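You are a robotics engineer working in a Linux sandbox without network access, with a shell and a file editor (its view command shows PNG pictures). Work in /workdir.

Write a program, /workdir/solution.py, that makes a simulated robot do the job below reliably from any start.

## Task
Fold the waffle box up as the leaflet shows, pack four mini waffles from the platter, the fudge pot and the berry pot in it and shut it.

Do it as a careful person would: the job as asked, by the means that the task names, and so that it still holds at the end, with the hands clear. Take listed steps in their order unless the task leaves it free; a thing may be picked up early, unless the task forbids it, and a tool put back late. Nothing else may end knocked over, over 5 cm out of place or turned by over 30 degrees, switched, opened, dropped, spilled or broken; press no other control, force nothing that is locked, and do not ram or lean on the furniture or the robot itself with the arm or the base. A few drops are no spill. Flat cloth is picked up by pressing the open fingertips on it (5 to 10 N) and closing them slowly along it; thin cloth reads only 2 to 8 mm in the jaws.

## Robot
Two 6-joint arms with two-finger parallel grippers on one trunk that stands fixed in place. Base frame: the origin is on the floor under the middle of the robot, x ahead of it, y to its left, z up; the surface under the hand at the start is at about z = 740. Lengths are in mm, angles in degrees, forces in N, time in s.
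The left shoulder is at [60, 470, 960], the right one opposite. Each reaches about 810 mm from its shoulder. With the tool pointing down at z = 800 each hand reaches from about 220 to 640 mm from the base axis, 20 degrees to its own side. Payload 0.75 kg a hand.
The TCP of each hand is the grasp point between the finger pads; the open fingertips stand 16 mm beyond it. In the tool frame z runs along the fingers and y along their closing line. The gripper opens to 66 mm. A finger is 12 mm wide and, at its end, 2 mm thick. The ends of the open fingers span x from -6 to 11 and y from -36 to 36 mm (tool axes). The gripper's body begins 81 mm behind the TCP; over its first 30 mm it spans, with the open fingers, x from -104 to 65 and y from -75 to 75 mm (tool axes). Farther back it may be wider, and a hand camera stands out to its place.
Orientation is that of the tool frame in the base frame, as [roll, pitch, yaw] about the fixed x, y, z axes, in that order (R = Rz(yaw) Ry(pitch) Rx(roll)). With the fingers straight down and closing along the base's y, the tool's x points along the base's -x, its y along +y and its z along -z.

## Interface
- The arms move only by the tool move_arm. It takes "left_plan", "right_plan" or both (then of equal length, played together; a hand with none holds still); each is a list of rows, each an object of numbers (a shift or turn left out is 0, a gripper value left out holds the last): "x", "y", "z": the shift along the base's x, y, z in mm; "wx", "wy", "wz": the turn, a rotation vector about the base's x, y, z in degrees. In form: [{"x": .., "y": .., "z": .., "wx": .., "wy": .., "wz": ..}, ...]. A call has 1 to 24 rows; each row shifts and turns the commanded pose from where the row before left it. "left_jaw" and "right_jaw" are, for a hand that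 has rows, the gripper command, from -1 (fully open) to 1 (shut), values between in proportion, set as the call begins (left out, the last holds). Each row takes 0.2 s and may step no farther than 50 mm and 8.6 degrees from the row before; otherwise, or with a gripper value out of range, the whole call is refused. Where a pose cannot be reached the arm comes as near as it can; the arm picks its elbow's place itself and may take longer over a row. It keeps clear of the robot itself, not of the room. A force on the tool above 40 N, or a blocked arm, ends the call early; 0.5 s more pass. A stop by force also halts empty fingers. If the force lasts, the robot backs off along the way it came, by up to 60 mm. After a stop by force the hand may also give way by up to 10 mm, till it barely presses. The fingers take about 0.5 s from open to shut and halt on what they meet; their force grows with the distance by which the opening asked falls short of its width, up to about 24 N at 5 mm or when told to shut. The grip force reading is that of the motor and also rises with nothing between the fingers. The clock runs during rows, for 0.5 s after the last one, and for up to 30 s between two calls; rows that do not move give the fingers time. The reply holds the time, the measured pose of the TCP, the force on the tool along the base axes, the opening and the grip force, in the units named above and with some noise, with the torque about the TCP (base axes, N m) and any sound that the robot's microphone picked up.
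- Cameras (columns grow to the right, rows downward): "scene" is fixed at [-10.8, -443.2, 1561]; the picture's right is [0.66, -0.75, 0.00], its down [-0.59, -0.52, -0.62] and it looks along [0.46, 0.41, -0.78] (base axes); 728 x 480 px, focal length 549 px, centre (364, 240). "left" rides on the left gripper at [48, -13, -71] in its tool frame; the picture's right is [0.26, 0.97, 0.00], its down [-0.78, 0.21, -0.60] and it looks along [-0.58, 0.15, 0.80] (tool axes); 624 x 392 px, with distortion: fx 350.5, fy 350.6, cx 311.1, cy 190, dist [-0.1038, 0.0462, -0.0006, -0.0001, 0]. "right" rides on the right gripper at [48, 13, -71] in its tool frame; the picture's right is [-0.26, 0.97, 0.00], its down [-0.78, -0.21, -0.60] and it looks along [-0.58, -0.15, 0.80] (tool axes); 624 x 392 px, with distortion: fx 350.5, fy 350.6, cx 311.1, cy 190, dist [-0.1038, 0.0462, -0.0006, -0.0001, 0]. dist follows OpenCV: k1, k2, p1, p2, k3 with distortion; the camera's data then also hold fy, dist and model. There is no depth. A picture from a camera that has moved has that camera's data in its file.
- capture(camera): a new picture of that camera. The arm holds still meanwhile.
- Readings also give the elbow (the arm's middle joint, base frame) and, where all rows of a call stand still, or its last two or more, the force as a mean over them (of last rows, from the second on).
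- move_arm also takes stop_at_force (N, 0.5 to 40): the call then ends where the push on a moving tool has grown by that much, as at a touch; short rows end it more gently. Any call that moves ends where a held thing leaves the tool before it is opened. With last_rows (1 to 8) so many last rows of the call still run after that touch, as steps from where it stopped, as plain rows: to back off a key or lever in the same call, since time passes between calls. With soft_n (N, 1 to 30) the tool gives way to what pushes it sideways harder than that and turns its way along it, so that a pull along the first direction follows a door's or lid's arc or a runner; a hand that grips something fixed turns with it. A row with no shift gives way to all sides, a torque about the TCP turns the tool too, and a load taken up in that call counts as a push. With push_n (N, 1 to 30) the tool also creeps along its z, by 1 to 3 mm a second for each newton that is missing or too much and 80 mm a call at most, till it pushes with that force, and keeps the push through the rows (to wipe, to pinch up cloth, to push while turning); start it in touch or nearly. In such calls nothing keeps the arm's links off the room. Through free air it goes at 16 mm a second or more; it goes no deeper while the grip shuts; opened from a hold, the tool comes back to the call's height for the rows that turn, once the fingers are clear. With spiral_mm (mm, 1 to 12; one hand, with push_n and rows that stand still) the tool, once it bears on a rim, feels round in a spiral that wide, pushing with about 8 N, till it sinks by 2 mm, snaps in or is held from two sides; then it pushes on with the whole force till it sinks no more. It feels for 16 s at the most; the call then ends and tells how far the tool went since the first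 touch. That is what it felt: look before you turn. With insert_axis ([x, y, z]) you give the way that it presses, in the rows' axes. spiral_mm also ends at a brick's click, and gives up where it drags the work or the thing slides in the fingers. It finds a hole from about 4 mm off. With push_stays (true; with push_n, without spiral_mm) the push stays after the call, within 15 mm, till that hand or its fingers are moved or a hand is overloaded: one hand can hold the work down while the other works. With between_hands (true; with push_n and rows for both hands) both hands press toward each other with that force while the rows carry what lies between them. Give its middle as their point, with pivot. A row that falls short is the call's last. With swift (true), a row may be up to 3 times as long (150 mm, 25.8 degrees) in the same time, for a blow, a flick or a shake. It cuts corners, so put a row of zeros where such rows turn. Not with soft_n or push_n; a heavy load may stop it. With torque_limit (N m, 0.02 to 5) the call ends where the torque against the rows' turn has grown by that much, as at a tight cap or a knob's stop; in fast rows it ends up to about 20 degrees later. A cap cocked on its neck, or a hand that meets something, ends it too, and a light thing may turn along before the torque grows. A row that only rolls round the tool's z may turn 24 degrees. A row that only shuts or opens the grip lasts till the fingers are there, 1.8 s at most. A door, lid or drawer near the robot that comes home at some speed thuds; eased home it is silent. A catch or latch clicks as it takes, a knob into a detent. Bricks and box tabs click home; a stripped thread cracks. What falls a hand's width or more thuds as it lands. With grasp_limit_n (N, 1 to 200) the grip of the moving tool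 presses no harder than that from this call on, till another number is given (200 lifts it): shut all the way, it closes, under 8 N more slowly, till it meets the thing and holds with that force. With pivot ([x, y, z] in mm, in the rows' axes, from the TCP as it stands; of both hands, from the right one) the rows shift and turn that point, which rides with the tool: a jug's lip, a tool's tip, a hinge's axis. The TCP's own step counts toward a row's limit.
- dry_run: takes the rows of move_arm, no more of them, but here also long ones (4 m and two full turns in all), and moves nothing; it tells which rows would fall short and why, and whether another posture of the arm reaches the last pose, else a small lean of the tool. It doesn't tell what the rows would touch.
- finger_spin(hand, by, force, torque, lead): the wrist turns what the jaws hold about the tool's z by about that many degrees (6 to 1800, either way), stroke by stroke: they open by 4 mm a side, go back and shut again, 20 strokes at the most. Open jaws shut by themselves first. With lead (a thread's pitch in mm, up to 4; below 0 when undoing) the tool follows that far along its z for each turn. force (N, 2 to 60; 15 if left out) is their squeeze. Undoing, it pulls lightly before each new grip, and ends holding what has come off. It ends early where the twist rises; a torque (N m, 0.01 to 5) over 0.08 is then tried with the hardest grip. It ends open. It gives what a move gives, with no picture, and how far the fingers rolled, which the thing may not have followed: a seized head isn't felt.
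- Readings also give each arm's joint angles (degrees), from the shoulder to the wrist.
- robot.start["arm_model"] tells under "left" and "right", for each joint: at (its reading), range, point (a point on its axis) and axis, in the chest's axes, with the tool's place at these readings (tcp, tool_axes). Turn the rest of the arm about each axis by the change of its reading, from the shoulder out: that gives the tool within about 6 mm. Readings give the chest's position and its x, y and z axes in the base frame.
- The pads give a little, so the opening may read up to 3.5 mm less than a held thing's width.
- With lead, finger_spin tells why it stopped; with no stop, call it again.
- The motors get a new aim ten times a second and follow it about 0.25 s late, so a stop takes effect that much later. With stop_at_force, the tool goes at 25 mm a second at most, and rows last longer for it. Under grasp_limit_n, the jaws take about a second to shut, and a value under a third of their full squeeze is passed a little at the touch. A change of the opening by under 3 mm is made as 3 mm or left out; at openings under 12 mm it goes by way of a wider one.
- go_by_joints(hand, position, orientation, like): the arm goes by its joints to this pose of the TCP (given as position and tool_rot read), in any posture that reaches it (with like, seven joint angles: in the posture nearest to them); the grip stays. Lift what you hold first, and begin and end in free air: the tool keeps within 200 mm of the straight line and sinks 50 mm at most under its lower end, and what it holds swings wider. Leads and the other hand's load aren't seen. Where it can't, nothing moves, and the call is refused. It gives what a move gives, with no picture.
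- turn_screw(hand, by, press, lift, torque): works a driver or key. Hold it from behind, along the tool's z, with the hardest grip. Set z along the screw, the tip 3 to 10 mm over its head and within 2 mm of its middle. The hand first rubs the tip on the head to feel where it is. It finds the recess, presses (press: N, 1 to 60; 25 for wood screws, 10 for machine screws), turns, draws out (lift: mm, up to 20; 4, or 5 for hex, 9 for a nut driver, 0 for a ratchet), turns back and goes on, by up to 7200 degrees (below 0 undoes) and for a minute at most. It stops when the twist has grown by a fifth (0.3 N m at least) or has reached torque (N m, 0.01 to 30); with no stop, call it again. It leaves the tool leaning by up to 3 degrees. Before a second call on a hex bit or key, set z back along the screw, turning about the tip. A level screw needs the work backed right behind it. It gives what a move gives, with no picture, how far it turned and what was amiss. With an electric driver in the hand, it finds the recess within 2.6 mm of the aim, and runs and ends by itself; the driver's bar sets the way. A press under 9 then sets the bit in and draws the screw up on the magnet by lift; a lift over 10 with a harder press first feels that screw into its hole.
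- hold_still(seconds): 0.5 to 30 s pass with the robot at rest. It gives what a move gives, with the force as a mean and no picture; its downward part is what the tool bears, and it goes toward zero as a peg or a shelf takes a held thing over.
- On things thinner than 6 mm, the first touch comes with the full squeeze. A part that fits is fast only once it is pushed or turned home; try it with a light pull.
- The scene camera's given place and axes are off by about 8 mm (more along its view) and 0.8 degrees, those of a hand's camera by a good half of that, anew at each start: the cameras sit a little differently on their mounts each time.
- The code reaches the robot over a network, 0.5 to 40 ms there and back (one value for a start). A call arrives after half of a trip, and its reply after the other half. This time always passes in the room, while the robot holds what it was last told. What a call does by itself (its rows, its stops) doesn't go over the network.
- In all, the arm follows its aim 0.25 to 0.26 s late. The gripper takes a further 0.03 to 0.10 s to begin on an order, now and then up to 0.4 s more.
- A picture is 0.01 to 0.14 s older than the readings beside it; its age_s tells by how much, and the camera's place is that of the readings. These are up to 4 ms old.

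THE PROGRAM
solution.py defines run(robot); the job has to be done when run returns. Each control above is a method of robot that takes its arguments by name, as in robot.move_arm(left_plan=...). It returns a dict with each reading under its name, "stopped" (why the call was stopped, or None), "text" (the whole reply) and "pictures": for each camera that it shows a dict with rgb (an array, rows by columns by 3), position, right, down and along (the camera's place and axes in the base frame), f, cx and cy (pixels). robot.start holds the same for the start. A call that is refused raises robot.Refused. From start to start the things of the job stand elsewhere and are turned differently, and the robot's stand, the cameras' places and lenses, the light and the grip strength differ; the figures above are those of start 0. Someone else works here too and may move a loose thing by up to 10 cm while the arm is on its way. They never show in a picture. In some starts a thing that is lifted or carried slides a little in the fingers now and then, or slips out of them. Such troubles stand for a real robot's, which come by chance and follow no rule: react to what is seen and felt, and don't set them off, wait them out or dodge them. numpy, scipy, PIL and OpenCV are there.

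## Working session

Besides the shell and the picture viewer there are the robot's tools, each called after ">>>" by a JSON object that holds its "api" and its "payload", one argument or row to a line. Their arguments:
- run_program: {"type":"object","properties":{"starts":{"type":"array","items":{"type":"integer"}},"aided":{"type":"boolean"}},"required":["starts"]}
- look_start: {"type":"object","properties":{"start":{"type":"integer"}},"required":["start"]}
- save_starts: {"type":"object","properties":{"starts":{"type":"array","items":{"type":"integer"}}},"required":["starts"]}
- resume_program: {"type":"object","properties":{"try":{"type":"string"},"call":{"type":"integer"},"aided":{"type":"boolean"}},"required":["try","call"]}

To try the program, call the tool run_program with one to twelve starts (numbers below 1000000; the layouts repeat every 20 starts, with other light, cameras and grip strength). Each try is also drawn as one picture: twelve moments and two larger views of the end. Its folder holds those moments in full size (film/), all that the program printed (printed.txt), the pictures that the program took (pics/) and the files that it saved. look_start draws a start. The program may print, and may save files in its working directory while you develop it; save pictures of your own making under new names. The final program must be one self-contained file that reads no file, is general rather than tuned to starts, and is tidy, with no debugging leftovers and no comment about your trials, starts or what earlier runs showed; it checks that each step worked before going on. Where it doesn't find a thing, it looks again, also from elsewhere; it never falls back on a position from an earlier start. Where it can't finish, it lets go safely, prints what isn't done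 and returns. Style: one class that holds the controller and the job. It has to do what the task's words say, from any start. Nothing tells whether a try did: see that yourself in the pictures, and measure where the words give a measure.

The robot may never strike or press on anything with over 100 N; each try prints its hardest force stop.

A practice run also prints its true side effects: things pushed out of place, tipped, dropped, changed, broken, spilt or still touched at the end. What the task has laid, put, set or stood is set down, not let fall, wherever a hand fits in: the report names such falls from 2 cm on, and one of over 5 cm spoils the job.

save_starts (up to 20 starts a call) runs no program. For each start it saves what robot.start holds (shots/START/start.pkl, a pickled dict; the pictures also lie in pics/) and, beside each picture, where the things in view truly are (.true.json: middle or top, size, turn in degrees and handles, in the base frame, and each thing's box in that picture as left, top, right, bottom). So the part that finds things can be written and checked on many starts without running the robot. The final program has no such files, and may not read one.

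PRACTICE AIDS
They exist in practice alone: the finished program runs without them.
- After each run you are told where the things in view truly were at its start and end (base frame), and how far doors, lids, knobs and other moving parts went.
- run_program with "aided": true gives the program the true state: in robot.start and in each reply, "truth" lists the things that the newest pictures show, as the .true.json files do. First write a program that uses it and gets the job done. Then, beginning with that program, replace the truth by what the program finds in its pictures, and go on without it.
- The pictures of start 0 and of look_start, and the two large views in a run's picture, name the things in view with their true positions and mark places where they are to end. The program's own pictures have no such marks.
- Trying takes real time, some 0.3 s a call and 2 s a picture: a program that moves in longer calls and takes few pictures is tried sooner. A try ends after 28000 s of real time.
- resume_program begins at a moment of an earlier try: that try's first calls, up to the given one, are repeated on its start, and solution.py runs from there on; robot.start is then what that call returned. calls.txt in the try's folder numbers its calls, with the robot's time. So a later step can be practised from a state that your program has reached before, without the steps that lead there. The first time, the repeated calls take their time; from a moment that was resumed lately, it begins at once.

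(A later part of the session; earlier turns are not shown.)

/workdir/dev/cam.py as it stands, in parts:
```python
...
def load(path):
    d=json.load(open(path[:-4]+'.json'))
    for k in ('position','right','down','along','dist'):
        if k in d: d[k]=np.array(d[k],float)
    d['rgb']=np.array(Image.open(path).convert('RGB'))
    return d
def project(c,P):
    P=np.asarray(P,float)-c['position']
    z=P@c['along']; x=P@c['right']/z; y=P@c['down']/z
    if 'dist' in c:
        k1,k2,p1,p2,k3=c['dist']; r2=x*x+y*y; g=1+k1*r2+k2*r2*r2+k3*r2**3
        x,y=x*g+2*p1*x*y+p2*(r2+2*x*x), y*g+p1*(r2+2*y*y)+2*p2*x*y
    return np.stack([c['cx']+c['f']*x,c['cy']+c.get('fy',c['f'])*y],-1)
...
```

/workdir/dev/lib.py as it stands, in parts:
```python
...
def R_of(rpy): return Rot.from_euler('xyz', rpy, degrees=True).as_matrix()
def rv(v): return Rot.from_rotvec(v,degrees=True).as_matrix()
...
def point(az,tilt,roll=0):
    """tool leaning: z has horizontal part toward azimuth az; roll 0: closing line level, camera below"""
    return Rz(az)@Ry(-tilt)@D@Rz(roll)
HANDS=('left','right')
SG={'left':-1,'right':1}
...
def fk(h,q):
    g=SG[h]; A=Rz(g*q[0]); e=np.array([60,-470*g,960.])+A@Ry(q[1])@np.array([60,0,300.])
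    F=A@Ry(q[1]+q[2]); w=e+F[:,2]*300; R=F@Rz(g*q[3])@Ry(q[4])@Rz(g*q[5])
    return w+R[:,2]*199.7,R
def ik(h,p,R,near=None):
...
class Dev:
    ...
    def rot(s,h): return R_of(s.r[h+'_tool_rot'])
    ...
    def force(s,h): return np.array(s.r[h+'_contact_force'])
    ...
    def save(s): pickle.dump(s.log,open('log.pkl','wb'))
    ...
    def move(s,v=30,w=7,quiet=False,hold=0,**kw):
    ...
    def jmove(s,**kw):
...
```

```bash
cd /workdir; cat > dev/fit.py <<'EOF'
import numpy as np, cv2, pickle
from lib import *
from cam import project
from scipy.ndimage import map_coordinates
HALF=[(0,-204.5),(32,-204.5),(34,-207.5),(66,-207.5),(68,-204.5),(86.3,-204.5),(89,-154.4),None,(95.4,-152.5),(131,-152.5),(141,-133),(141,-93.2),None,(143.2,-93.2),(143.2,93.2),None,(141,93.2),(141,133),(131,152.5),(95.4,152.5),None,(97,158),(107,165),(116,175),(130.4,201),(130.4,308),(87.3,323),None,(83,330.6),(71,374),(0,374)]
def outline(half=HALF,step=4):
    P=[];N=[];I=[]
    for i,(a,b) in enumerate(zip(half,half[1:])):
        if a is None or b is None: continue
        a=np.array(a,float); b=np.array(b,float); L=np.linalg.norm(b-a)
        if L<6: continue
        n=max(1,int((L-3)/step)); t=(b-a)/L
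        for k in range(n):
            f=(1.5+(L-3)*(k+.5)/n)/L
            p=a+(b-a)*f
            for m in (1,-1):
                P.append((m*p[0],p[1],0)); N.append((m*t[1],-t[0],0)); I.append((i,f))
    return np.array(P),np.array(N),np.array(I)
def maps(rgb):
    f=cv2.GaussianBlur(rgb.astype(np.float32),(0,0),0.7); s=f.sum(2)+1
    c=(f[...,0]-f[...,1])/s; v=s/3
    bright=v>70
    green=bright&(c<-0.04); card=bright&((f[...,0]-f[...,2])/s>0.07)&(c>0)
    cg=np.median(c[green]) if green.sum()>50 else -0.1; cc=np.median(c[card]) if card.sum()>50 else 0.05
    return (c-cg)/(cc-cg), v/np.median(v[card|green])
def search(M,uv,nn,reach):
    k,v=M; t=np.arange(-reach-3,reach+3.01,0.5 if reach<8 else 1.); st=t[1]-t[0]; m=int(3/st)
    Q=uv[:,None,:]+t[None,:,None]*nn[:,None,:]
    ok=(Q[...,0]>=1)&(Q[...,0]<k.shape[1]-2)&(Q[...,1]>=1)&(Q[...,1]<k.shape[0]-2)
    Qf=Q.astype(np.float32)
    K=cv2.remap(k,Qf[...,0],Qf[...,1],cv2.INTER_LINEAR); V=cv2.remap(v,Qf[...,0],Qf[...,1],cv2.INTER_LINEAR)
    i=np.arange(m,len(t)-m-1)
    a,b=K[:,i-m],K[:,i+1+m]
    good=(K[:,i]>=0.5)&(K[:,i+1]<0.5)&(a>0.75)&(a<1.7)&(b<0.35)&ok[:,i-m]&ok[:,i+1+m]&(V[:,i-m]>0.55)&(V[:,i+1+m]>0.5)
    pos=t[i]+st*(K[:,i]-0.5)/np.where(good,K[:,i]-K[:,i+1],1)
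    j=np.argmin(np.where(good,np.abs(pos),1e9),1); r=np.arange(len(uv))
    return pos[r,j],good[r,j]
def moved(c,x):
    Q=rv(x[3:]); d=dict(c); d['position']=c['position']+x[:3]
    for k in ('right','down','along'): d[k]=Q@c[k]
    return d
def observe(c,M,P,N,reach):
    P=P.copy(); P[:,2]=np.where(((c['position']-P)*N).sum(1)>0,740,743)
    d=P-c['position']; z=d@c['along']; vis=(z>20)&(np.hypot(d@c['right'],d@c['down'])<1.25*z)
    idx=np.nonzero(vis)[0]; P=P[idx]; N=N[idx]; T=np.cross([0,0,1.],N)
    uv=project(c,P); t=project(c,P+T)-uv; t/=np.linalg.norm(t,axis=1)[:,None]; nn=np.c_[t[:,1],-t[:,0]]
    nn*=np.sign(((project(c,P+N)-uv)*nn).sum(1))[:,None]
    off,ok=search(M,uv,nn,reach)
    return P[ok],(uv+off[:,None]*nn)[ok],nn[ok],idx[ok]
def fitcam(c,P,N,sig=(15,15,15,4,4,4)):
    M=maps(c['rgb']); x=np.zeros(6); sig=np.array(sig,float)
    for reach in (45,35,25,15,8,5,3,3):
        p,uv,nn,idx=observe(moved(c,x),M,P,N,reach)
        f=lambda x:((project(moved(c,x),p)-uv)*nn).sum(1)
        for it in range(3):
            r=f(x); J=np.stack([(f(x+e*1e-2)-r)/1e-2 for e in np.eye(6)],1)
            s=max(0.5,reach/5); w=1/(1+(r/s)**2)/s**2/4
            H=J.T@(J*w[:,None])+np.diag(1/sig**2); x=x-np.linalg.solve(H,J.T@(w*r)+x/sig**2)
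    r=f(x)
    return x,np.linalg.inv(H),r,(p,uv,nn,idx)
EOF
cat > dev/t1.py <<'EOF'
import sys; sys.path.insert(0,'/workdir/dev')
from fit import *
np.set_printoptions(precision=2)
out={}
for run,ctr,yaw in (('006_start3',(473,55),-14),('006_start0',(478,57),1)):
    L=pickle.load(open(f'/workdir/runs/{run}/log.pkl','rb'))
    P,N,I=outline(); P=P@Rz(yaw).T+[*ctr,0]; N=N@Rz(yaw).T
    res=[]
    for k,(n,c,r,_) in enumerate(L):
        if n!='scene' and r[n+'_finger_gap']<60: continue
        x,C,e,ob=fitcam(c,P,N)
        if run[-1]=='3' and k%2==0: print(k,n,x,'sd',np.sqrt(np.diag(C))[[0,2,3]],len(e),'med %.2f'%np.median(np.abs(e)))
        res.append((k,n,x,C,e,ob))
    out[run]=res
pickle.dump(out,open('/tmp/fits.pkl','wb'))
EOF
time python3 dev/t1.py
```

```text
0 scene [ 0.46  4.53  1.13 -0.03  0.37 -0.26] sd [6.05 2.23 0.22] 374 med 0.12
2 left [ 4.4  -0.98  2.27 -0.43 -0.4  -2.14] sd [0.84 0.5  0.07] 212 med 0.15
4 left [ 6.14  2.37  2.2  -0.21  0.1  -2.11] sd [0.38 1.14 0.14] 146 med 0.09
6 left [ 0.46  9.31  0.61  0.   -0.26 -2.18] sd [0.67 0.89 0.08] 147 med 0.08
8 left [-0.43  9.18 -1.98  0.02 -1.16 -1.87] sd [0.77 1.09 0.07] 154 med 0.07
10 left [ 1.68  9.4  -1.9   0.17 -1.34 -1.69] sd [0.86 2.11 0.24] 129 med 0.07
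12 left [ 1.29  7.53  0.35  0.51 -0.03 -2.35] sd [0.46 1.3  0.09] 213 med 0.09
14 left [-4.22  7.97 -1.57  0.78 -0.2  -2.07] sd [1.24 0.73 0.08] 178 med 0.09
16 left [-2.84  7.94  1.35 -0.04  0.55 -2.51] sd [0.76 0.38 0.06] 189 med 0.09
18 left [ 5.21  7.34  0.73  0.24 -0.11 -2.06] sd [1.77 1.65 0.15] 91 med 0.07
20 left [-1.83  9.02  0.63  0.23  0.2  -2.33] sd [0.99 0.73 0.07] 155 med 0.08
22 left [ 2.35 -2.    2.5  -0.51 -0.67 -2.08] sd [0.91 0.57 0.09] 200 med 0.12
24 left [ 1.86 -1.81  2.86 -0.49 -0.86 -1.95] sd [0.83 0.49 0.09] 182 med 0.12
26 left [ 4.07  6.49 -0.25 -0.45 -0.28 -2.24] sd [1.13 0.94 0.19] 137 med 0.12
30 right [ 2.65 -3.47  2.64  3.82  0.08  0.47] sd [0.55 0.75 0.07] 307 med 0.13
32 right [ 0.69 -1.31 -0.27 -0.01  1.52 -0.2 ] sd [0.4  1.82 0.08] 182 med 0.09
34 right [ 0.09 -3.64 -0.41  2.56  1.39  0.72] sd [0.5  0.44 0.07] 162 med 0.14
36 right [ 6.71 -5.08  3.44  0.18  1.4  -0.27] sd [1.71 2.12 0.11] 141 med 0.11
38 right [ 5.44 -1.28  3.4   0.46  0.64 -0.51] sd [0.27 0.67 0.05] 244 med 0.12
40 right [ 1.6  -2.09  2.32  1.83  1.29  0.35] sd [0.79 0.75 0.05] 199 med 0.08
42 right [-0.38 -2.23  0.09  0.93  1.52  0.05] sd [0.43 0.51 0.04] 280 med 0.10
44 right [ 1.45 -1.92  2.74  2.03  1.1   0.55] sd [0.77 0.41 0.06] 185 med 0.10
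46 right [ 7.11 -0.53  9.48  0.06  2.55 -0.38] sd [1.18 2.87 0.16] 130 med 0.14
48 right [ 6.03 -2.35  6.1   2.44  0.09 -0.53] sd [0.71 0.58 0.07] 213 med 0.11
50 right [ 1.7  -0.06  0.04  0.66  0.9   0.09] sd [0.49 2.55 0.1 ] 179 med 0.09
52 right [ 0.15 -3.25  0.4   2.52  0.96  0.47] sd [0.54 0.58 0.07] 281 med 0.14
54 right [7.03 0.33 9.82 0.99 3.3  0.51] sd [1.6  1.96 0.19] 107 med 0.11
real	0m8.993s
user	0m8.412s
sys	0m0.618s
```

```bash
cd /workdir; cat > dev/t2.py <<'EOF'
import sys; sys.path.insert(0,'/workdir/dev')
from fit import *
from scipy.optimize import least_squares
np.set_printoptions(precision=2)
out=pickle.load(open('/tmp/fits.pkl','rb'))
def chain(h,q):
    g=SG[h]; S=np.array([60,-470*g,960.]); A=Rz(g*q[0]); e=S+A@Ry(q[1])@np.array([60,0,300.])
    F=A@Ry(q[1]+q[2]); w=e+F[:,2]*300; G=F@Rz(g*q[3]); R=G@Ry(q[4])@Rz(g*q[5])
    pts=[S,S,e,w,w,w]; ax=[g*np.array([0,0,1.]),A[:,1],A[:,1],g*F[:,2],G[:,1],g*R[:,2]]
    return pts,ax,w+R[:,2]*199.7,R
def grav(h,q):
    pts,ax,p,R=chain(h,q); S,e,w=pts[0],pts[2],pts[3]
    ms=[(0.8,S+(e-S)*0.7,1),(0.32,e+(w-e)*0.35,2),(0.41,e+(w-e)*0.85,3),(0.12,w+R[:,2]*45,4),(0.7,w+R@[-12,0,85],5)]
    return np.array([sum(np.cross(c-pts[j],[0,0,-9.81e-3*m])@ax[j] for m,c,k in ms if k>=j) for j in range(6)])
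for run in out:
  L=pickle.load(open(f'/workdir/runs/{run}/log.pkl','rb'))
  for h in HANDS:
    data=[]; prev=None
    for k,n,x,C,e,ob in out[run]:
        if n!=h: continue
        c,r=L[k][1],L[k][2]; q=np.delete(np.array(r[h+'_joint angles']),2); p=np.array(r[h+'_position']); R=R_of(r[h+'_tool_rot'])
        q=ik(h,p,R,q); dirn=np.zeros(6) if prev is None else np.sign(q-prev); prev=q
        pts,ax,_,_=chain(h,q); cp=c['position']
        J=np.array([np.r_[np.cross(np.radians(a),cp-o),a] for o,a in zip(pts,ax)]).T
        M=np.zeros((6,6)); M[:3,:3]=R; M[3:,3:]=R
        Wd=np.eye(6); Wd[:3,3:]=np.array([np.cross(np.radians(a),cp-[470,55,740]) for a in np.eye(3)]).T
        data.append((x,C,J,M,Wd,grav(h,q),dirn,q))
    def fit(feat,names,prior):
        A=[];b=[]
        for D_ in data:
            Lw=np.linalg.cholesky(np.linalg.inv(D_[1]+np.diag([.3,.3,.3,.03,.03,.03])**2)).T; A.append(Lw@feat(*D_[2:])); b.append(Lw@D_[0])
        th=np.linalg.lstsq(np.vstack(A+[np.diag(1/np.array(prior))]),np.r_[np.concatenate(b),np.zeros(len(prior))],rcond=None)[0]
        res=np.array([D_[0]-feat(*D_[2:])@th for D_ in data])
        print(run,h,names,'rms',np.sqrt((res**2).mean(0))); return th,res
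    base=[3]*6+[4]*3+[.6]*3+[1,1,.1,.01,.01,.5]
    fit(lambda J,M,W,g,d,q:np.c_[J,M,W],'offs',base)
    th,res=fit(lambda J,M,W,g,d,q:np.c_[J,M,W,J*g],'flex',base+[2]*6); print('   ',th[:6],th[6:12],th[12:18],th[18:])
    th,res=fit(lambda J,M,W,g,d,q:np.c_[J,M,W,J*g,J*np.sign(g),J*d],'flex+lash+dir',base+[2]*6+[1]*12); print('   ',th[:6],th[6:12],th[18:24],'\n   ',th[24:30],th[30:])
EOF
python3 dev/t2.py
```

```text
006_start3 left offs rms [0.59 0.6  0.74 0.09 0.12 0.07]
006_start3 left flex rms [0.53 0.53 0.73 0.08 0.11 0.06]
    [-0.41  0.09  0.38  0.65 -0.29 -2.92] [-2.71  4.03 -1.74 -0.32 -0.15  0.08] [-1.05  1.05 -0.02  0.01 -0.02  0.03] [-0.   -0.01 -0.06 -0.51 -0.28 -1.17]
006_start3 left flex+lash+dir rms [0.53 0.54 0.73 0.07 0.12 0.05]
    [-0.4  -0.01  0.46  0.64 -0.28 -2.9 ] [-2.77  4.05 -1.47 -0.32 -0.15  0.09] [ 0.   -0.01 -0.08 -0.56 -0.26  0.62] 
    [-0.   -0.    0.05  0.02  0.02 -0.03] [ 0.02 -0.01 -0.01  0.   -0.01 -0.02]
006_start3 right offs rms [1.16 1.07 2.27 0.09 0.34 0.12]
006_start3 right flex rms [1.15 1.05 2.26 0.08 0.34 0.12]
    [-1.02  0.08  0.1   2.83  0.3  -2.12] [-0.35  2.1  -1.08  0.35 -0.39 -0.12] [-0.95 -1.36 -0.03  0.   -0.01  0.22] [-0.    0.   -0.12 -0.11  0.    0.6 ]
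006_start3 right flex+lash+dir rms [1.15 1.04 2.23 0.08 0.34 0.12]
    [-1.02  0.04  0.27  2.83  0.31 -2.11] [-0.38  2.08 -1.01  0.35 -0.38 -0.12] [ 0.    0.01 -0.18 -0.23  0.22  0.81] 
    [-0.    0.    0.03  0.02 -0.03 -0.  ] [ 0.    0.02  0.01 -0.01  0.02  0.  ]
006_start0 left offs rms [1.02 0.84 1.39 0.15 0.26 0.1 ]
006_start0 left flex rms [0.82 0.65 1.37 0.13 0.24 0.06]
    [-1.41  0.06  0.21  3.57 -0.71 -0.92] [ 1.2   0.01 -5.77 -0.11  0.06  0.06] [-3.04  3.14 -0.05  0.02 -0.04 -0.07] [ 0.    0.01 -0.01 -1.16 -0.26 -1.61]
006_start0 left flex+lash+dir rms [0.78 0.62 1.35 0.13 0.23 0.06]
    [-1.4   0.01  0.08  3.56 -0.75 -0.93] [ 1.17  0.09 -5.53 -0.11  0.06  0.05] [-0.    0.01  0.03 -1.07 -0.56 -0.48] 
    [ 0.    0.    0.01 -0.01  0.09 -0.02] [ 0.01 -0.02 -0.01 -0.01 -0.02 -0.02]
006_start0 right offs rms [1.37 1.62 1.89 0.12 0.33 0.17]
006_start0 right flex rms [1.31 1.54 1.9  0.1  0.32 0.17]
    [-0.66 -0.49  0.54  2.43 -0.58  0.49] [ 3.07  1.98 -7.75 -0.   -0.31 -0.06] [-1.22 -1.76 -0.01  0.02  0.02  0.34] [-0.    0.03 -0.15 -0.   -0.23  0.03]
006_start0 right flex+lash+dir rms [1.28 1.56 1.88 0.11 0.32 0.17]
    [-0.66 -0.47  0.36  2.44 -0.56  0.46] [ 3.05  1.96 -7.68 -0.01 -0.31 -0.06] [ 0.    0.03 -0.1   0.07 -0.2   0.51] 
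    [-0.   -0.05  0.04  0.   -0.04 -0.01] [ 0.   -0.02 -0.01  0.01 -0.01 -0.02]
```

```bash
cd /workdir
cat > dev/t3.py <<'EOF'
import sys; sys.path.insert(0,'/workdir/dev')
from fit import *
exec(open('/workdir/dev/t2.py').read().split('for run in out:')[0].split("from scipy.optimize import least_squares")[1])
from scipy import sparse
P0,N0,I=outline(); nseg=len(HALF)
rows=[];rhs=[]; runs=list(out)
# params: per run 3 (blank) + per arm 12 ; flex 6 ; bias 1 ; segs 2*nseg
NP=2*(3+24)+6+1+2*nseg; blocks=[]
for ri,run in enumerate(runs):
  L=pickle.load(open(f'/workdir/runs/{run}/log.pkl','rb')); yaw=(-14,1)[ri]
  for k,h,x,C,e,(p,uv,nn,idx) in out[run]:
    if h=='scene': continue
    c,r=L[k][1],L[k][2]; q=np.delete(np.array(r[h+'_joint angles']),2); pp=np.array(r[h+'_position']); R=R_of(r[h+'_tool_rot']); q=ik(h,pp,R,q)
    blocks.append((ri,h,c,q,pp,R,grav(h,q),p,uv,nn,idx,N0[idx]@Rz(yaw).T))
def camera(b,th):
    ri,h,c,q,pp,R,g=b[:7]; o=ri*27+3+12*(h=='right'); t=th[o:o+12]
    p1,R1=fk(h,q+t[:6]+th[54:60]*g); p0,R0=fk(h,q); p1=p1+pp-p0
    d=dict(c); d['position']=p1+R1@(R.T@(c['position']-pp)+t[6:9]); Q=R1@rv(t[9:])@R.T
    for k in ('right','down','along'): d[k]=Q@c[k]
    return d
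def res(b,th):
    ri=b[0]; p,uv,nn,idx,N=b[7:]; i=I[idx,0].astype(int); f=I[idx,1]
    p=p+N*(th[61+2*i]*(1-f)+th[62+2*i]*f)[:,None]; w=th[ri*27:ri*27+3]
    p=(p-[475,56,0])@Rz(w[2]).T+[475+w[0],56+w[1],0]
    return ((project(camera(b,th),p)-uv)*nn).sum(1)+th[60]
prior=np.r_[([.3,.3,.3]+([3]*6+[4]*3+[.6]*3)*2)*2,[.01,.01,.1,1,1,.01],1,[2]*(2*nseg)]
th=np.zeros(NP)
for it in range(6):
    H=np.diag(1/prior**2); g=th/prior**2; E=[]
    for b in blocks:
        r=res(b,th); E.append(r); o=b[0]*27; cols=list(range(o,o+3))+list(range(o+3+12*(b[1]=='right'),o+15+12*(b[1]=='right')))+list(range(54,61))+[61+2*i+j for i in set(I[b[10],0].astype(int)) for j in (0,1)]
        J=np.zeros((len(r),NP))
        for cc in cols:
            t=th.copy(); t[cc]+=1e-2; J[:,cc]=(res(b,t)-r)/1e-2
        s=[20,5,1,.5,.3,.3][it]; w=1/(1+(r/s)**2)/s**2/4; H+=J.T@(J*w[:,None]); g+=J.T@(w*r)
    th-=np.linalg.solve(H,g); print(it,np.median(np.abs(np.concatenate(E))))
for ri in (0,1): print(th[ri*27:ri*27+3],'\n',th[ri*27+3:ri*27+15],'\n',th[ri*27+15:ri*27+27])
print('flex',th[54:60],'bias',th[60])
for i in sorted(set(I[:,0].astype(int))): print(HALF[i],HALF[i+1],th[61+2*i:63+2*i])
pickle.dump(th,open('/tmp/th.pkl','wb'))
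EOF
time python3 dev/t3.py
```

```text
0 6.7921038978213915
1 0.42273254032089613
2 0.2998545864716279
3 0.2734781096281633
4 0.2581159125688053
5 0.24616941547415466
[-1.18  0.55 -0.12] 
 [-0.39 -0.19  0.28  0.68 -0.15 -2.88 -2.74  4.08 -0.94 -0.35 -0.14  0.19] 
 [-0.93 -0.26  0.04  2.87  0.29 -2.36 -1.18  1.38  0.59  0.27 -0.39  0.07]
[ 0.59 -0.16  0.03] 
 [-1.56 -0.01  0.21  3.73 -0.42 -0.98  1.72 -0.29 -5.61 -0.12  0.    0.22] 
 [-0.66 -0.6   0.27  2.42 -0.63 -0.11  2.15  0.41 -5.82 -0.09 -0.29  0.19]
flex [ 0.    0.02  0.02  0.04 -0.2  -0.  ] bias -0.4218877989679509
(0, -204.5) (32, -204.5) [-1.23 -1.25]
(34, -207.5) (66, -207.5) [-1.25 -1.28]
(68, -204.5) (86.3, -204.5) [-1.25 -1.21]
(86.3, -204.5) (89, -154.4) [-0.27 -0.13]
(95.4, -152.5) (131, -152.5) [0.56 0.69]
(131, -152.5) (141, -133) [-0.2 -0.4]
(141, -133) (141, -93.2) [-0.24 -0.43]
(143.2, -93.2) (143.2, 93.2) [-0.63 -0.78]
(141, 93.2) (141, 133) [-0.54 -0.56]
(141, 133) (131, 152.5) [-1.18 -0.99]
(131, 152.5) (95.4, 152.5) [-0.88 -0.68]
(97, 158) (107, 165) [1.07 1.36]
(107, 165) (116, 175) [0.6  0.28]
(116, 175) (130.4, 201) [0.03 0.02]
(130.4, 201) (130.4, 308) [-0.53 -0.42]
(130.4, 308) (87.3, 323) [-1.51  0.08]
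(83, 330.6) (71, 374) [-0.73 -0.65]
(71, 374) (0, 374) [-0.81 -0.63]
real	0m12.179s
user	0m23.050s
sys	0m0.212s
```

```bash
cd /workdir; python3 - <<'EOF'
s=open('dev/fit.py').read()
import re
s=re.sub(r"HALF=\[.*\]\n","HALF=[(0,-202.6),(32,-202.6),(34,-205.6),(66,-205.6),(68,-202.6),(86,-202.6),(88.8,-154.4),None,(95.4,-152.4),(130.3,-152.4),(140.6,-132.5),(140.6,-93.2),None,(142.5,-93.2),(142.5,93.2),None,(140.6,93.2),(140.6,132.5),(130.3,152.4),(95.4,152.4),None,(97.7,157.8),(107.7,165),(116.3,175.4),(130,201.7),(130,307.2),(87.3,323.7),None,(82.3,331),(70.4,374),(0,374)]\n",s,1)
open('dev/fit.py','w').write(s)
EOF
cat > dev/t4.py <<'EOF'
import sys; sys.path.insert(0,'/workdir/dev')
from fit import *
from PIL import Image
th=pickle.load(open('/tmp/th.pkl','rb')); rows=[]
for ri,run in enumerate(('006_start3','006_start0')):
    L=pickle.load(open(f'/workdir/runs/{run}/log.pkl','rb')); ims=[]
    for h in HANDS:
        ks=[k for k,l in enumerate(L) if l[0]==h]; k=ks[-6]; c,r=L[k][1],L[k][2]
        t=th[ri*27+3+12*(h=='right'):][:12]; pp=np.array(r[h+'_position']); R=R_of(r[h+'_tool_rot'])
        d=dict(c); d['position']=R.T@(c['position']-pp)+t[6:9]
        for a in ('right','down','along'): d[a]=rv(t[9:])@R.T@c[a]
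        print(h,R.T@(c['position']-pp),R.T@c['right']*100,R.T@c['along']*100,r[h+'_finger_gap'])
        for s in (-1,1):
            P=np.array([[-2,s*33,16],[7,s*33,16],[7,s*34.5,16],[-2,s*34.5,16]]); uv=project(d,P); u0=(uv.mean(0)-[35,25]).astype(int)
            im=cv2.resize((255*(c['rgb'][u0[1]:u0[1]+70,u0[0]:u0[0]+70]/255)**0.6).astype(np.uint8),None,fx=6,fy=6,interpolation=cv2.INTER_CUBIC)
            cv2.polylines(im,[((uv-u0+.5)*6).astype(np.int32)],True,(255,0,0)); cv2.putText(im,str(u0),(0,12),0,.5,(255,0,0)); ims.append(im)
    rows.append(np.hstack(ims))
Image.fromarray(np.vstack(rows)).save('/tmp/r.png')
EOF
python3 dev/t4.py
```

```text
left [ 47.7 -12.7 -71.4] [25.6 96.7 -0.1] [-57.7  15.4  80.2] 66.1
right [ 47.9  12.7 -70.3] [-25.5  96.7  -0. ] [-57.7 -15.2  80.3] 66.1
left [ 47.6 -13.2 -71.1] [25.5 96.7 -0.1] [-57.7  15.3  80.3] 66.1
right [ 48.3  12.8 -70.7] [-25.7  96.6   0. ] [-57.6 -15.4  80.3] 66.1<stdin>:3: DeprecationWarning: 'count' is passed as positional argument
```

View /tmp/r.png

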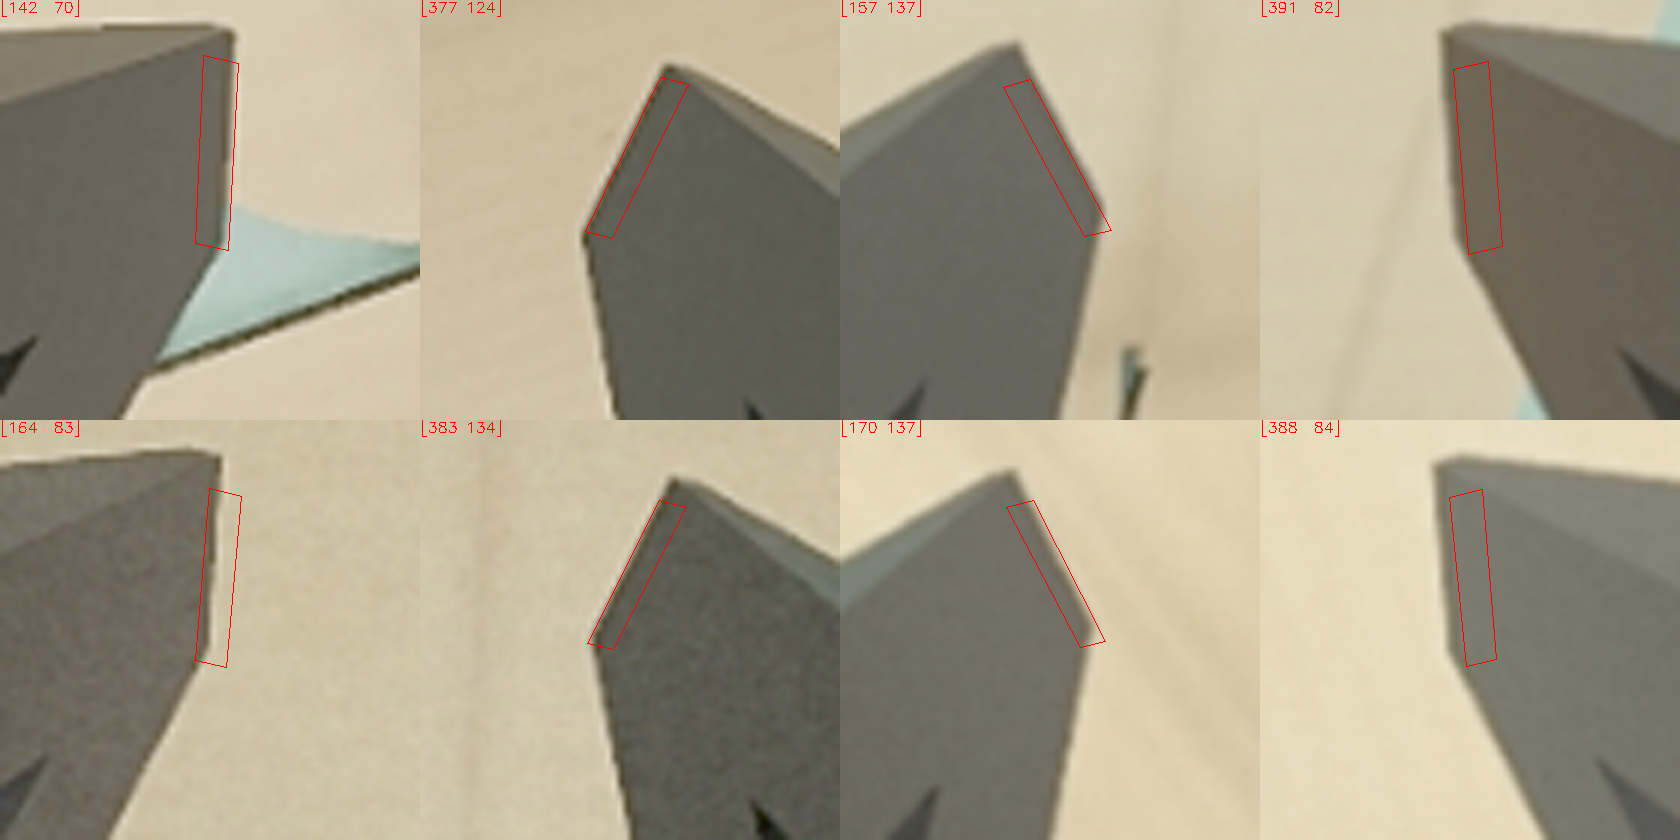

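```bash
cd /workdir
cat > solution.py <<'EOF'
import sys; sys.path.insert(0,'/workdir/dev')
from lib import *
def run(robot):
    d=Dev(robot); rng=np.random.default_rng(1); out=[]
    for base in ({'left':([400,150,860],point(-45,25,0)),'right':([400,-150,860],point(45,25,0))},{'left':([330,200,860],point(0,35,90)),'right':([450,-250,900],point(0,0,0))}):
        d.jmove(**base,quiet=True)
        q0={h:ik(h,*base[h]) for h in HANDS}; q=dict(q0)
        for k in range(36):
            amp=[2.,0.3,0.6,1.2][k%4]*np.array([1,1,1.3,3,3,3])
            q={h:(q0[h] if k%4==0 else q[h])+rng.uniform(-1,1,6)*amp for h in HANDS}
            v=[5,20][k//18]
            d.move(**{h:fk(h,q[h]) for h in HANDS},v=v,w=v/3,quiet=True)
            e=[(h,v,q[h],ik(h,d.pos(h),d.rot(h)),d.force(h),d.r[h+'_moment']) for h in HANDS]
            if k%6==0:
                d.r=robot.hold_still(seconds=1); print([np.round(ik(h,d.pos(h),d.rot(h))-x[3],2).tolist() for h,x in zip(HANDS,e)][0])
            out+=e
    pickle.dump(out,open('fr.pkl','wb'))
EOF
```

```text
(no output)
```

>>> {"api": "run_program", "payload": {
  "starts": [3,0]
}}

```text
start 3: the program ran to its end; ended at 99 s after 86 calls; force stops 0; side effects: none; picture: runs/007_start3/film.png
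truly, at the start (base frame, mm): waffle box middle [473.0, 55.0, 741.0], turned -14.0 degrees; mini waffle middle [399.0, -221.0, 758.0], turned -96.0 degrees; waffle box inside top [473.0, 56.0, 743.0], turned -14.0 degrees; mini waffle middle [387.0, -305.0, 758.0], turned -101.0 degrees; mini waffle middle [472.0, -317.0, 758.0], turned -95.0 degrees; mini waffle middle [484.0, -234.0, 758.0], turned -100.0 degrees; fudge pot middle [569.0, -246.0, 764.0], turned -89.0 degrees; berry pot middle [557.0, -329.0, 764.0], turned -109.0 degrees; waffle box left side middle [359.0, 84.0, 741.0], turned to 0.0 degrees (shut 90.0, open 0.0); waffle box left front ear middle [329.0, -35.0, 741.0], turned to -0.0 degrees (shut 90.0, open 0.0); platter middle [477.0, -275.0, 744.0], turned -98.0 degrees; waffle box front wall middle [442.0, -64.0, 741.0], turned to -0.0 degrees (shut 90.0, open 0.0); waffle box wall top middle [435.0, -92.0, 741.0], turned to -0.0 degrees (shut 90.0, open 0.0); waffle box inner wall middle [428.0, -119.0, 741.0], turned to 0.0 degrees (shut 90.0, open 0.0); waffle box left back ear middle [389.0, 202.0, 741.0], turned to 0.0 degrees (shut 90.0, open 0.0); waffle box back wall middle [503.0, 173.0, 741.0], turned to -0.0 degrees (shut 90.0, open 0.0)
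truly, at the end (base frame, mm): waffle box middle [473.0, 55.0, 741.0], turned -14.0 degrees; mini waffle middle [399.0, -221.0, 758.0], turned -96.0 degrees; waffle box inside top [473.0, 56.0, 743.0], turned -14.0 degrees; mini waffle middle [387.0, -305.0, 758.0], turned -101.0 degrees; mini waffle middle [472.0, -317.0, 758.0], turned -95.0 degrees; mini waffle middle [484.0, -234.0, 758.0], turned -100.0 degrees; fudge pot middle [569.0, -246.0, 764.0], turned -89.0 degrees; berry pot middle [557.0, -329.0, 764.0], turned -109.0 degrees; waffle box left back ear middle [389.0, 202.0, 741.0], turned to 0.0 degrees (shut 90.0, open 0.0); platter middle [477.0, -275.0, 744.0], turned -98.0 degrees; waffle box left side middle [359.0, 84.0, 741.0], turned to 0.0 degrees (shut 90.0, open 0.0); waffle box left lid wing middle [429.0, 316.0, 741.0], turned to 0.0 degrees (shut 90.0, open 0.0); waffle box back wall middle [503.0, 173.0, 741.0], turned to -0.0 degrees (shut 90.0, open 0.0); waffle box inner wall middle [428.0, -119.0, 741.0], turned to 0.0 degrees (shut 90.0, open 0.0); waffle box wall top middle [435.0, -92.0, 741.0], turned to -0.0 degrees (shut 90.0, open 0.0); waffle box lid middle [532.0, 287.0, 741.0], turned to 0.0 degrees (shut 90.0, open 0.0)
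truly, parts that move: waffle box left side turns from 90 (shut) to 0 (open) degrees: 0 at the start, 0 to 0 on the way, 0 at the end; waffle box left front ear turns from 90 (shut) to 0 (open) degrees: -0 at the start, -0 to -0 on the way, -0 at the end; waffle box front wall turns from 90 (shut) to 0 (open) degrees: -0 at the start, -0 to -0 on the way, -0 at the end; waffle box wall top turns from 90 (shut) to 0 (open) degrees: -0 at the start, -0 to -0 on the way, -0 at the end; waffle box inner wall turns from 90 (shut) to 0 (open) degrees: 0 at the start, 0 to 0 on the way, 0 at the end; waffle box left back ear turns from 90 (shut) to 0 (open) degrees: 0 at the start, 0 to 0 on the way, 0 at the end; waffle box back wall turns from 90 (shut) to 0 (open) degrees: -0 at the start, -0 to -0 on the way, -0 at the end; waffle box right front ear turns from 90 (shut) to 0 (open) degrees: -0 at the start, -0 to -0 on the way, -0 at the end
[-0.03, 0.05, -0.13, -0.0, 0.08, -0.02]
[0.01, -0.05, 0.0, -0.02, 0.04, 0.03]
[-0.04, -0.04, -0.03, -0.06, -0.03, -0.07]
[-0.07, -0.02, -0.02, 0.2, 0.04, -0.15]
[0.0, 0.05, -0.03, -0.02, 0.08, 0.01]
[0.01, -0.02, -0.0, 0.1, 0.11, 0.02]
[0.02, 0.04, 0.03, -0.05, 0.05, 0.03]
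[-0.07, -0.02, -0.07, 0.08, -0.06, -0.1]
[0.08, -0.05, 0.09, -0.39, -0.1, 0.36]
[0.03, -0.0, 0.03, -0.02, 0.0, 0.06]
[0.06, 0.04, 0.09, -0.28, -0.05, 0.1]
[-0.01, 0.0, 0.06, 0.12, -0.01, 0.02]

start 0: the program ran to its end; ended at 98 s after 86 calls; force stops 0; side effects: none; picture: runs/007_start0/film.png
truly, at the start (base frame, mm): waffle box middle [478.0, 57.0, 741.0], turned 1.0 degrees; mini waffle middle [482.0, -252.0, 758.0], turned -79.0 degrees; waffle box inside top [478.0, 59.0, 743.0], turned 1.0 degrees; mini waffle middle [417.0, -353.0, 758.0], turned -80.0 degrees; mini waffle middle [501.0, -334.0, 758.0], turned -74.0 degrees; mini waffle middle [398.0, -272.0, 758.0], turned -75.0 degrees; fudge pot middle [566.0, -233.0, 764.0], turned -68.0 degrees; berry pot middle [585.0, -315.0, 764.0], turned -88.0 degrees; waffle box left side middle [361.0, 55.0, 741.0], turned to 0.0 degrees (shut 90.0, open 0.0); waffle box left front ear middle [363.0, -67.0, 741.0], turned to -0.0 degrees (shut 90.0, open 0.0); waffle box left back ear middle [359.0, 177.0, 741.0], turned to 0.0 degrees (shut 90.0, open 0.0); waffle box front wall middle [480.0, -65.0, 741.0], turned to -0.0 degrees (shut 90.0, open 0.0); waffle box wall top middle [480.0, -94.0, 741.0], turned to -0.0 degrees (shut 90.0, open 0.0); waffle box back wall middle [476.0, 179.0, 741.0], turned to -0.0 degrees (shut 90.0, open 0.0); waffle box inner wall middle [481.0, -123.0, 741.0], turned to 0.0 degrees (shut 90.0, open 0.0); platter middle [490.0, -293.0, 744.0], turned -77.0 degrees
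truly, at the end (base frame, mm): waffle box middle [478.0, 57.0, 741.0], turned 1.0 degrees; mini waffle middle [482.0, -252.0, 758.0], turned -79.0 degrees; waffle box inside top [478.0, 59.0, 743.0], turned 1.0 degrees; mini waffle middle [417.0, -353.0, 758.0], turned -80.0 degrees; mini waffle middle [501.0, -334.0, 758.0], turned -74.0 degrees; mini waffle middle [398.0, -272.0, 758.0], turned -75.0 degrees; fudge pot middle [566.0, -233.0, 764.0], turned -68.0 degrees; berry pot middle [585.0, -315.0, 764.0], turned -88.0 degrees; waffle box left back ear middle [359.0, 177.0, 741.0], turned to 0.0 degrees (shut 90.0, open 0.0); waffle box left lid wing middle [367.0, 298.0, 741.0], turned to 0.0 degrees (shut 90.0, open 0.0); platter middle [490.0, -293.0, 744.0], turned -77.0 degrees; waffle box back wall middle [476.0, 179.0, 741.0], turned to -0.0 degrees (shut 90.0, open 0.0); waffle box left side middle [361.0, 55.0, 741.0], turned to 0.0 degrees (shut 90.0, open 0.0); waffle box lid middle [474.0, 296.0, 741.0], turned to 0.0 degrees (shut 90.0, open 0.0); waffle box inner wall middle [481.0, -123.0, 741.0], turned to 0.0 degrees (shut 90.0, open 0.0); waffle box wall top middle [480.0, -94.0, 741.0], turned to -0.0 degrees (shut 90.0, open 0.0)
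truly, parts that move: waffle box left side turns from 90 (shut) to 0 (open) degrees: 0 at the start, 0 to 0 on the way, 0 at the end; waffle box left front ear turns from 90 (shut) to 0 (open) degrees: -0 at the start, -0 to -0 on the way, -0 at the end; waffle box left back ear turns from 90 (shut) to 0 (open) degrees: 0 at the start, 0 to 0 on the way, 0 at the end; waffle box front wall turns from 90 (shut) to 0 (open) degrees: -0 at the start, -0 to -0 on the way, -0 at the end; waffle box wall top turns from 90 (shut) to 0 (open) degrees: -0 at the start, -0 to -0 on the way, -0 at the end; waffle box back wall turns from 90 (shut) to 0 (open) degrees: -0 at the start, -0 to -0 on the way, -0 at the end; waffle box inner wall turns from 90 (shut) to 0 (open) degrees: 0 at the start, 0 to 0 on the way, 0 at the end; waffle box left lid wing turns from 90 (shut) to 0 (open) degrees: 0 at the start, 0 to 0 on the way, 0 at the end
[0.0, 0.01, -0.03, 0.02, -0.08, -0.02]
[0.13, -0.02, -0.01, -1.13, 0.2, 1.16]
[0.0, 0.02, -0.11, 0.01, -0.0, -0.01]
[0.0, -0.02, -0.01, -0.01, 0.03, 0.01]
[0.04, 0.04, 0.02, -0.06, 0.04, -0.09]
[0.08, -0.06, 0.08, -0.31, -0.04, 0.36]
[0.02, 0.04, 0.03, -0.05, 0.05, 0.03]
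[-0.03, -0.06, -0.02, 0.07, -0.05, -0.05]
[0.06, -0.05, 0.1, -0.22, -0.04, 0.17]
[-0.01, -0.01, 0.01, 0.17, -0.04, -0.5]
[0.13, 0.17, 0.01, -0.11, 0.04, 0.22]
[0.02, -0.01, 0.05, -0.02, -0.01, 0.05]
```

```bash
cd /workdir; cat > dev/plot.py <<'EOF'
import numpy as np, cv2
def scatter(series,xr,yr,w=300,h=200,title=''):
    im=np.full((h,w,3),255,np.uint8); X=lambda x:int((x-xr[0])/(xr[1]-xr[0])*w); Y=lambda y:int((yr[1]-y)/(yr[1]-yr[0])*h)
    cv2.line(im,(X(0),0),(X(0),h),(200,200,200)); cv2.line(im,(0,Y(0)),(w,Y(0)),(200,200,200)); cv2.rectangle(im,(0,0),(w-1,h-1),(0,0,0))
    for (x,y),c in zip(series,[(255,0,0),(0,0,255),(0,160,0),(200,120,0),(200,0,200)]):
        for a,b in zip(x,y): cv2.circle(im,(X(a),Y(b)),2,c,-1)
    cv2.putText(im,title,(4,14),0,.45,(0,0,0)); return im
EOF
python3 -c "
import sys,pickle; sys.path.insert(0,'dev')
from plot import *; from PIL import Image
rows=[]
for s in (3,0):
  O=pickle.load(open(f'runs/007_start{s}/fr.pkl','rb'))
  for h in ('left','right'):
    o=[x for x in O if x[0]==h]; qc=np.array([x[2] for x in o]); qm=np.array([x[3] for x in o]); v=np.array([x[1] for x in o])
    dq=qc[1:]-qm[:-1]; e=(qc-qm)[1:]; k=np.arange(1,len(o))
    rows.append(np.hstack([scatter([(np.clip(dq[m,j],-3.9,3.9),e[m,j]) for m in (k<18,(k>=18)&(k<36),(k>=36)&(k<54),k>=54)],(-4,4),(-1.5,1.5),title=f'{s} {h} j{j+1}') for j in range(6)]))
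Image.fromarray(np.vstack(rows)).save('/tmp/r.png')
"
```

```text
(no output)
```

View /tmp/r.png

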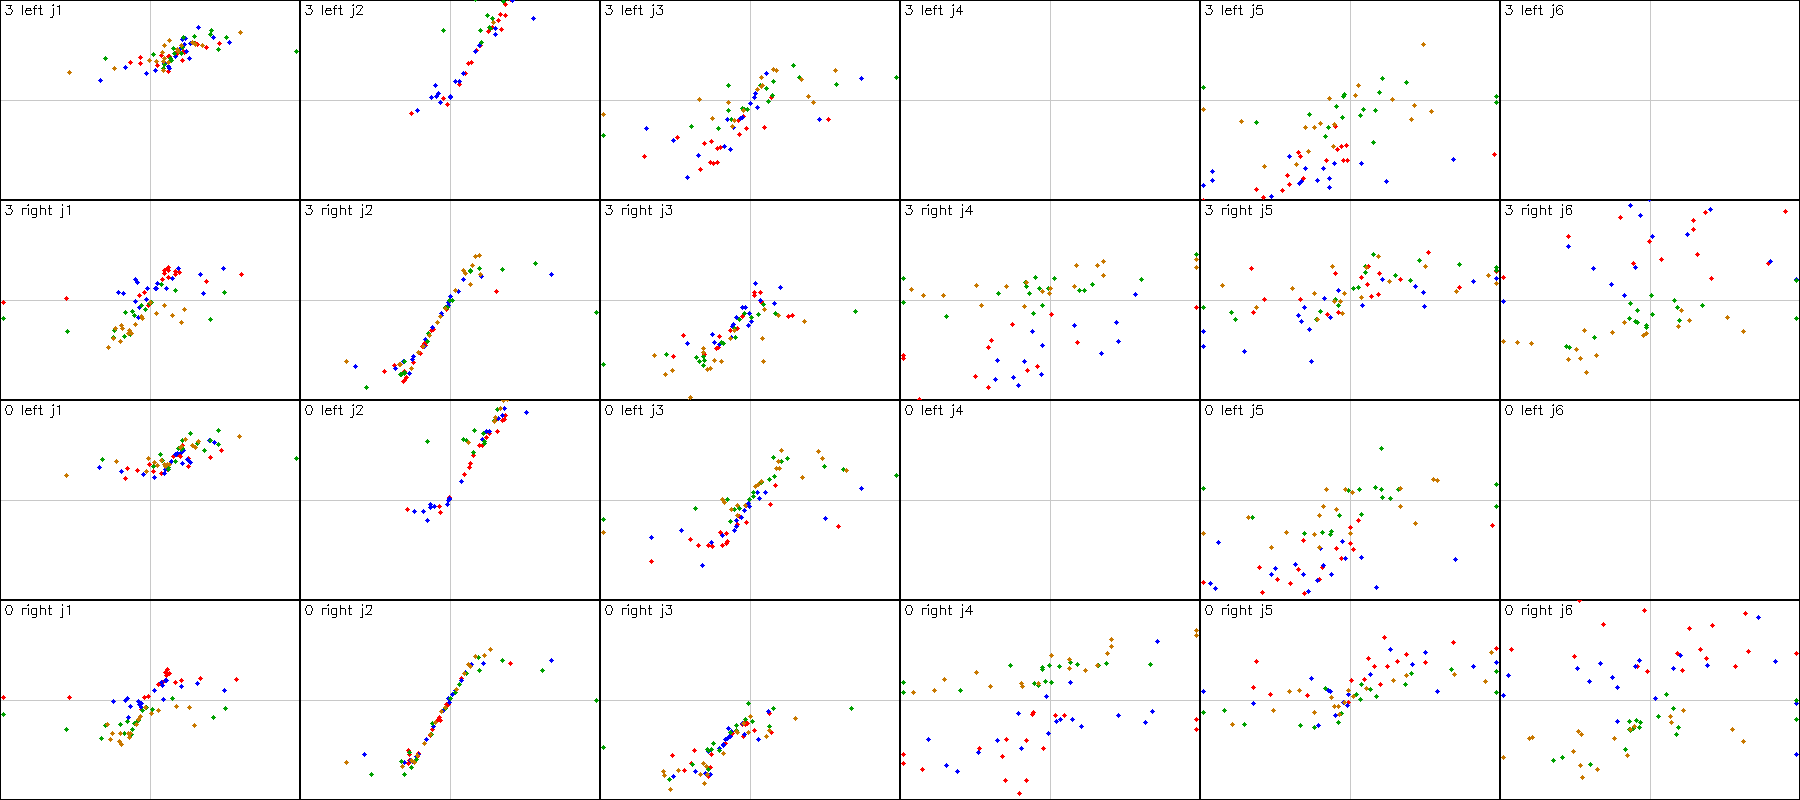

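```bash
cd /workdir
cat > solution.py <<'EOF'
import sys; sys.path.insert(0,'/workdir/dev')
from lib import *
def run(robot):
    d=Dev(robot); rng=np.random.default_rng(1); out=[]
    for h in HANDS:
        p=[350,-SG[h]*300,980]; t=time.time()
        d.r=robot.go_by_joints(hand=h,position=p,orientation=[180,0,180]); d.cmd[h]=[np.array(p,float),D]
    print(d.r['text'])
    for base in ({'left':([400,150,860],point(-45,25,0)),'right':([400,-150,860],point(45,25,0))},{'left':([330,200,860],point(0,35,90)),'right':([450,-250,900],point(0,0,0))},{'left':([500,150,860],point(-70,30,60)),'right':([330,-150,840],point(10,35,-90))},{'left':([330,350,820],point(0,0,0)),'right':([500,-110,840],point(80,25,-70))}):
        d.jmove(**base,quiet=True)
        q0={h:ik(h,*base[h]) for h in HANDS}; q=dict(q0)
        for k in range(14):
            sg=rng.choice([-1,1],6) if k%2==0 else sg
            amp=[0.9,0.9+rng.uniform(0.2,1.)][k%2]*np.array([1,1.5,1.3,2,2,2])
            q={h:q0[h]+sg*amp for h in HANDS}
            v=[4,15][(k//2)%2]
            d.move(**{h:fk(h,q[h]) for h in HANDS},v=v,w=v/3,quiet=True)
            out+=[(h,v,q[h],ik(h,d.pos(h),d.rot(h)),d.force(h),d.r[h+'_moment']) for h in HANDS]
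    pickle.dump(out,open('fr.pkl','wb'))
EOF
```

```text
(no output)
```

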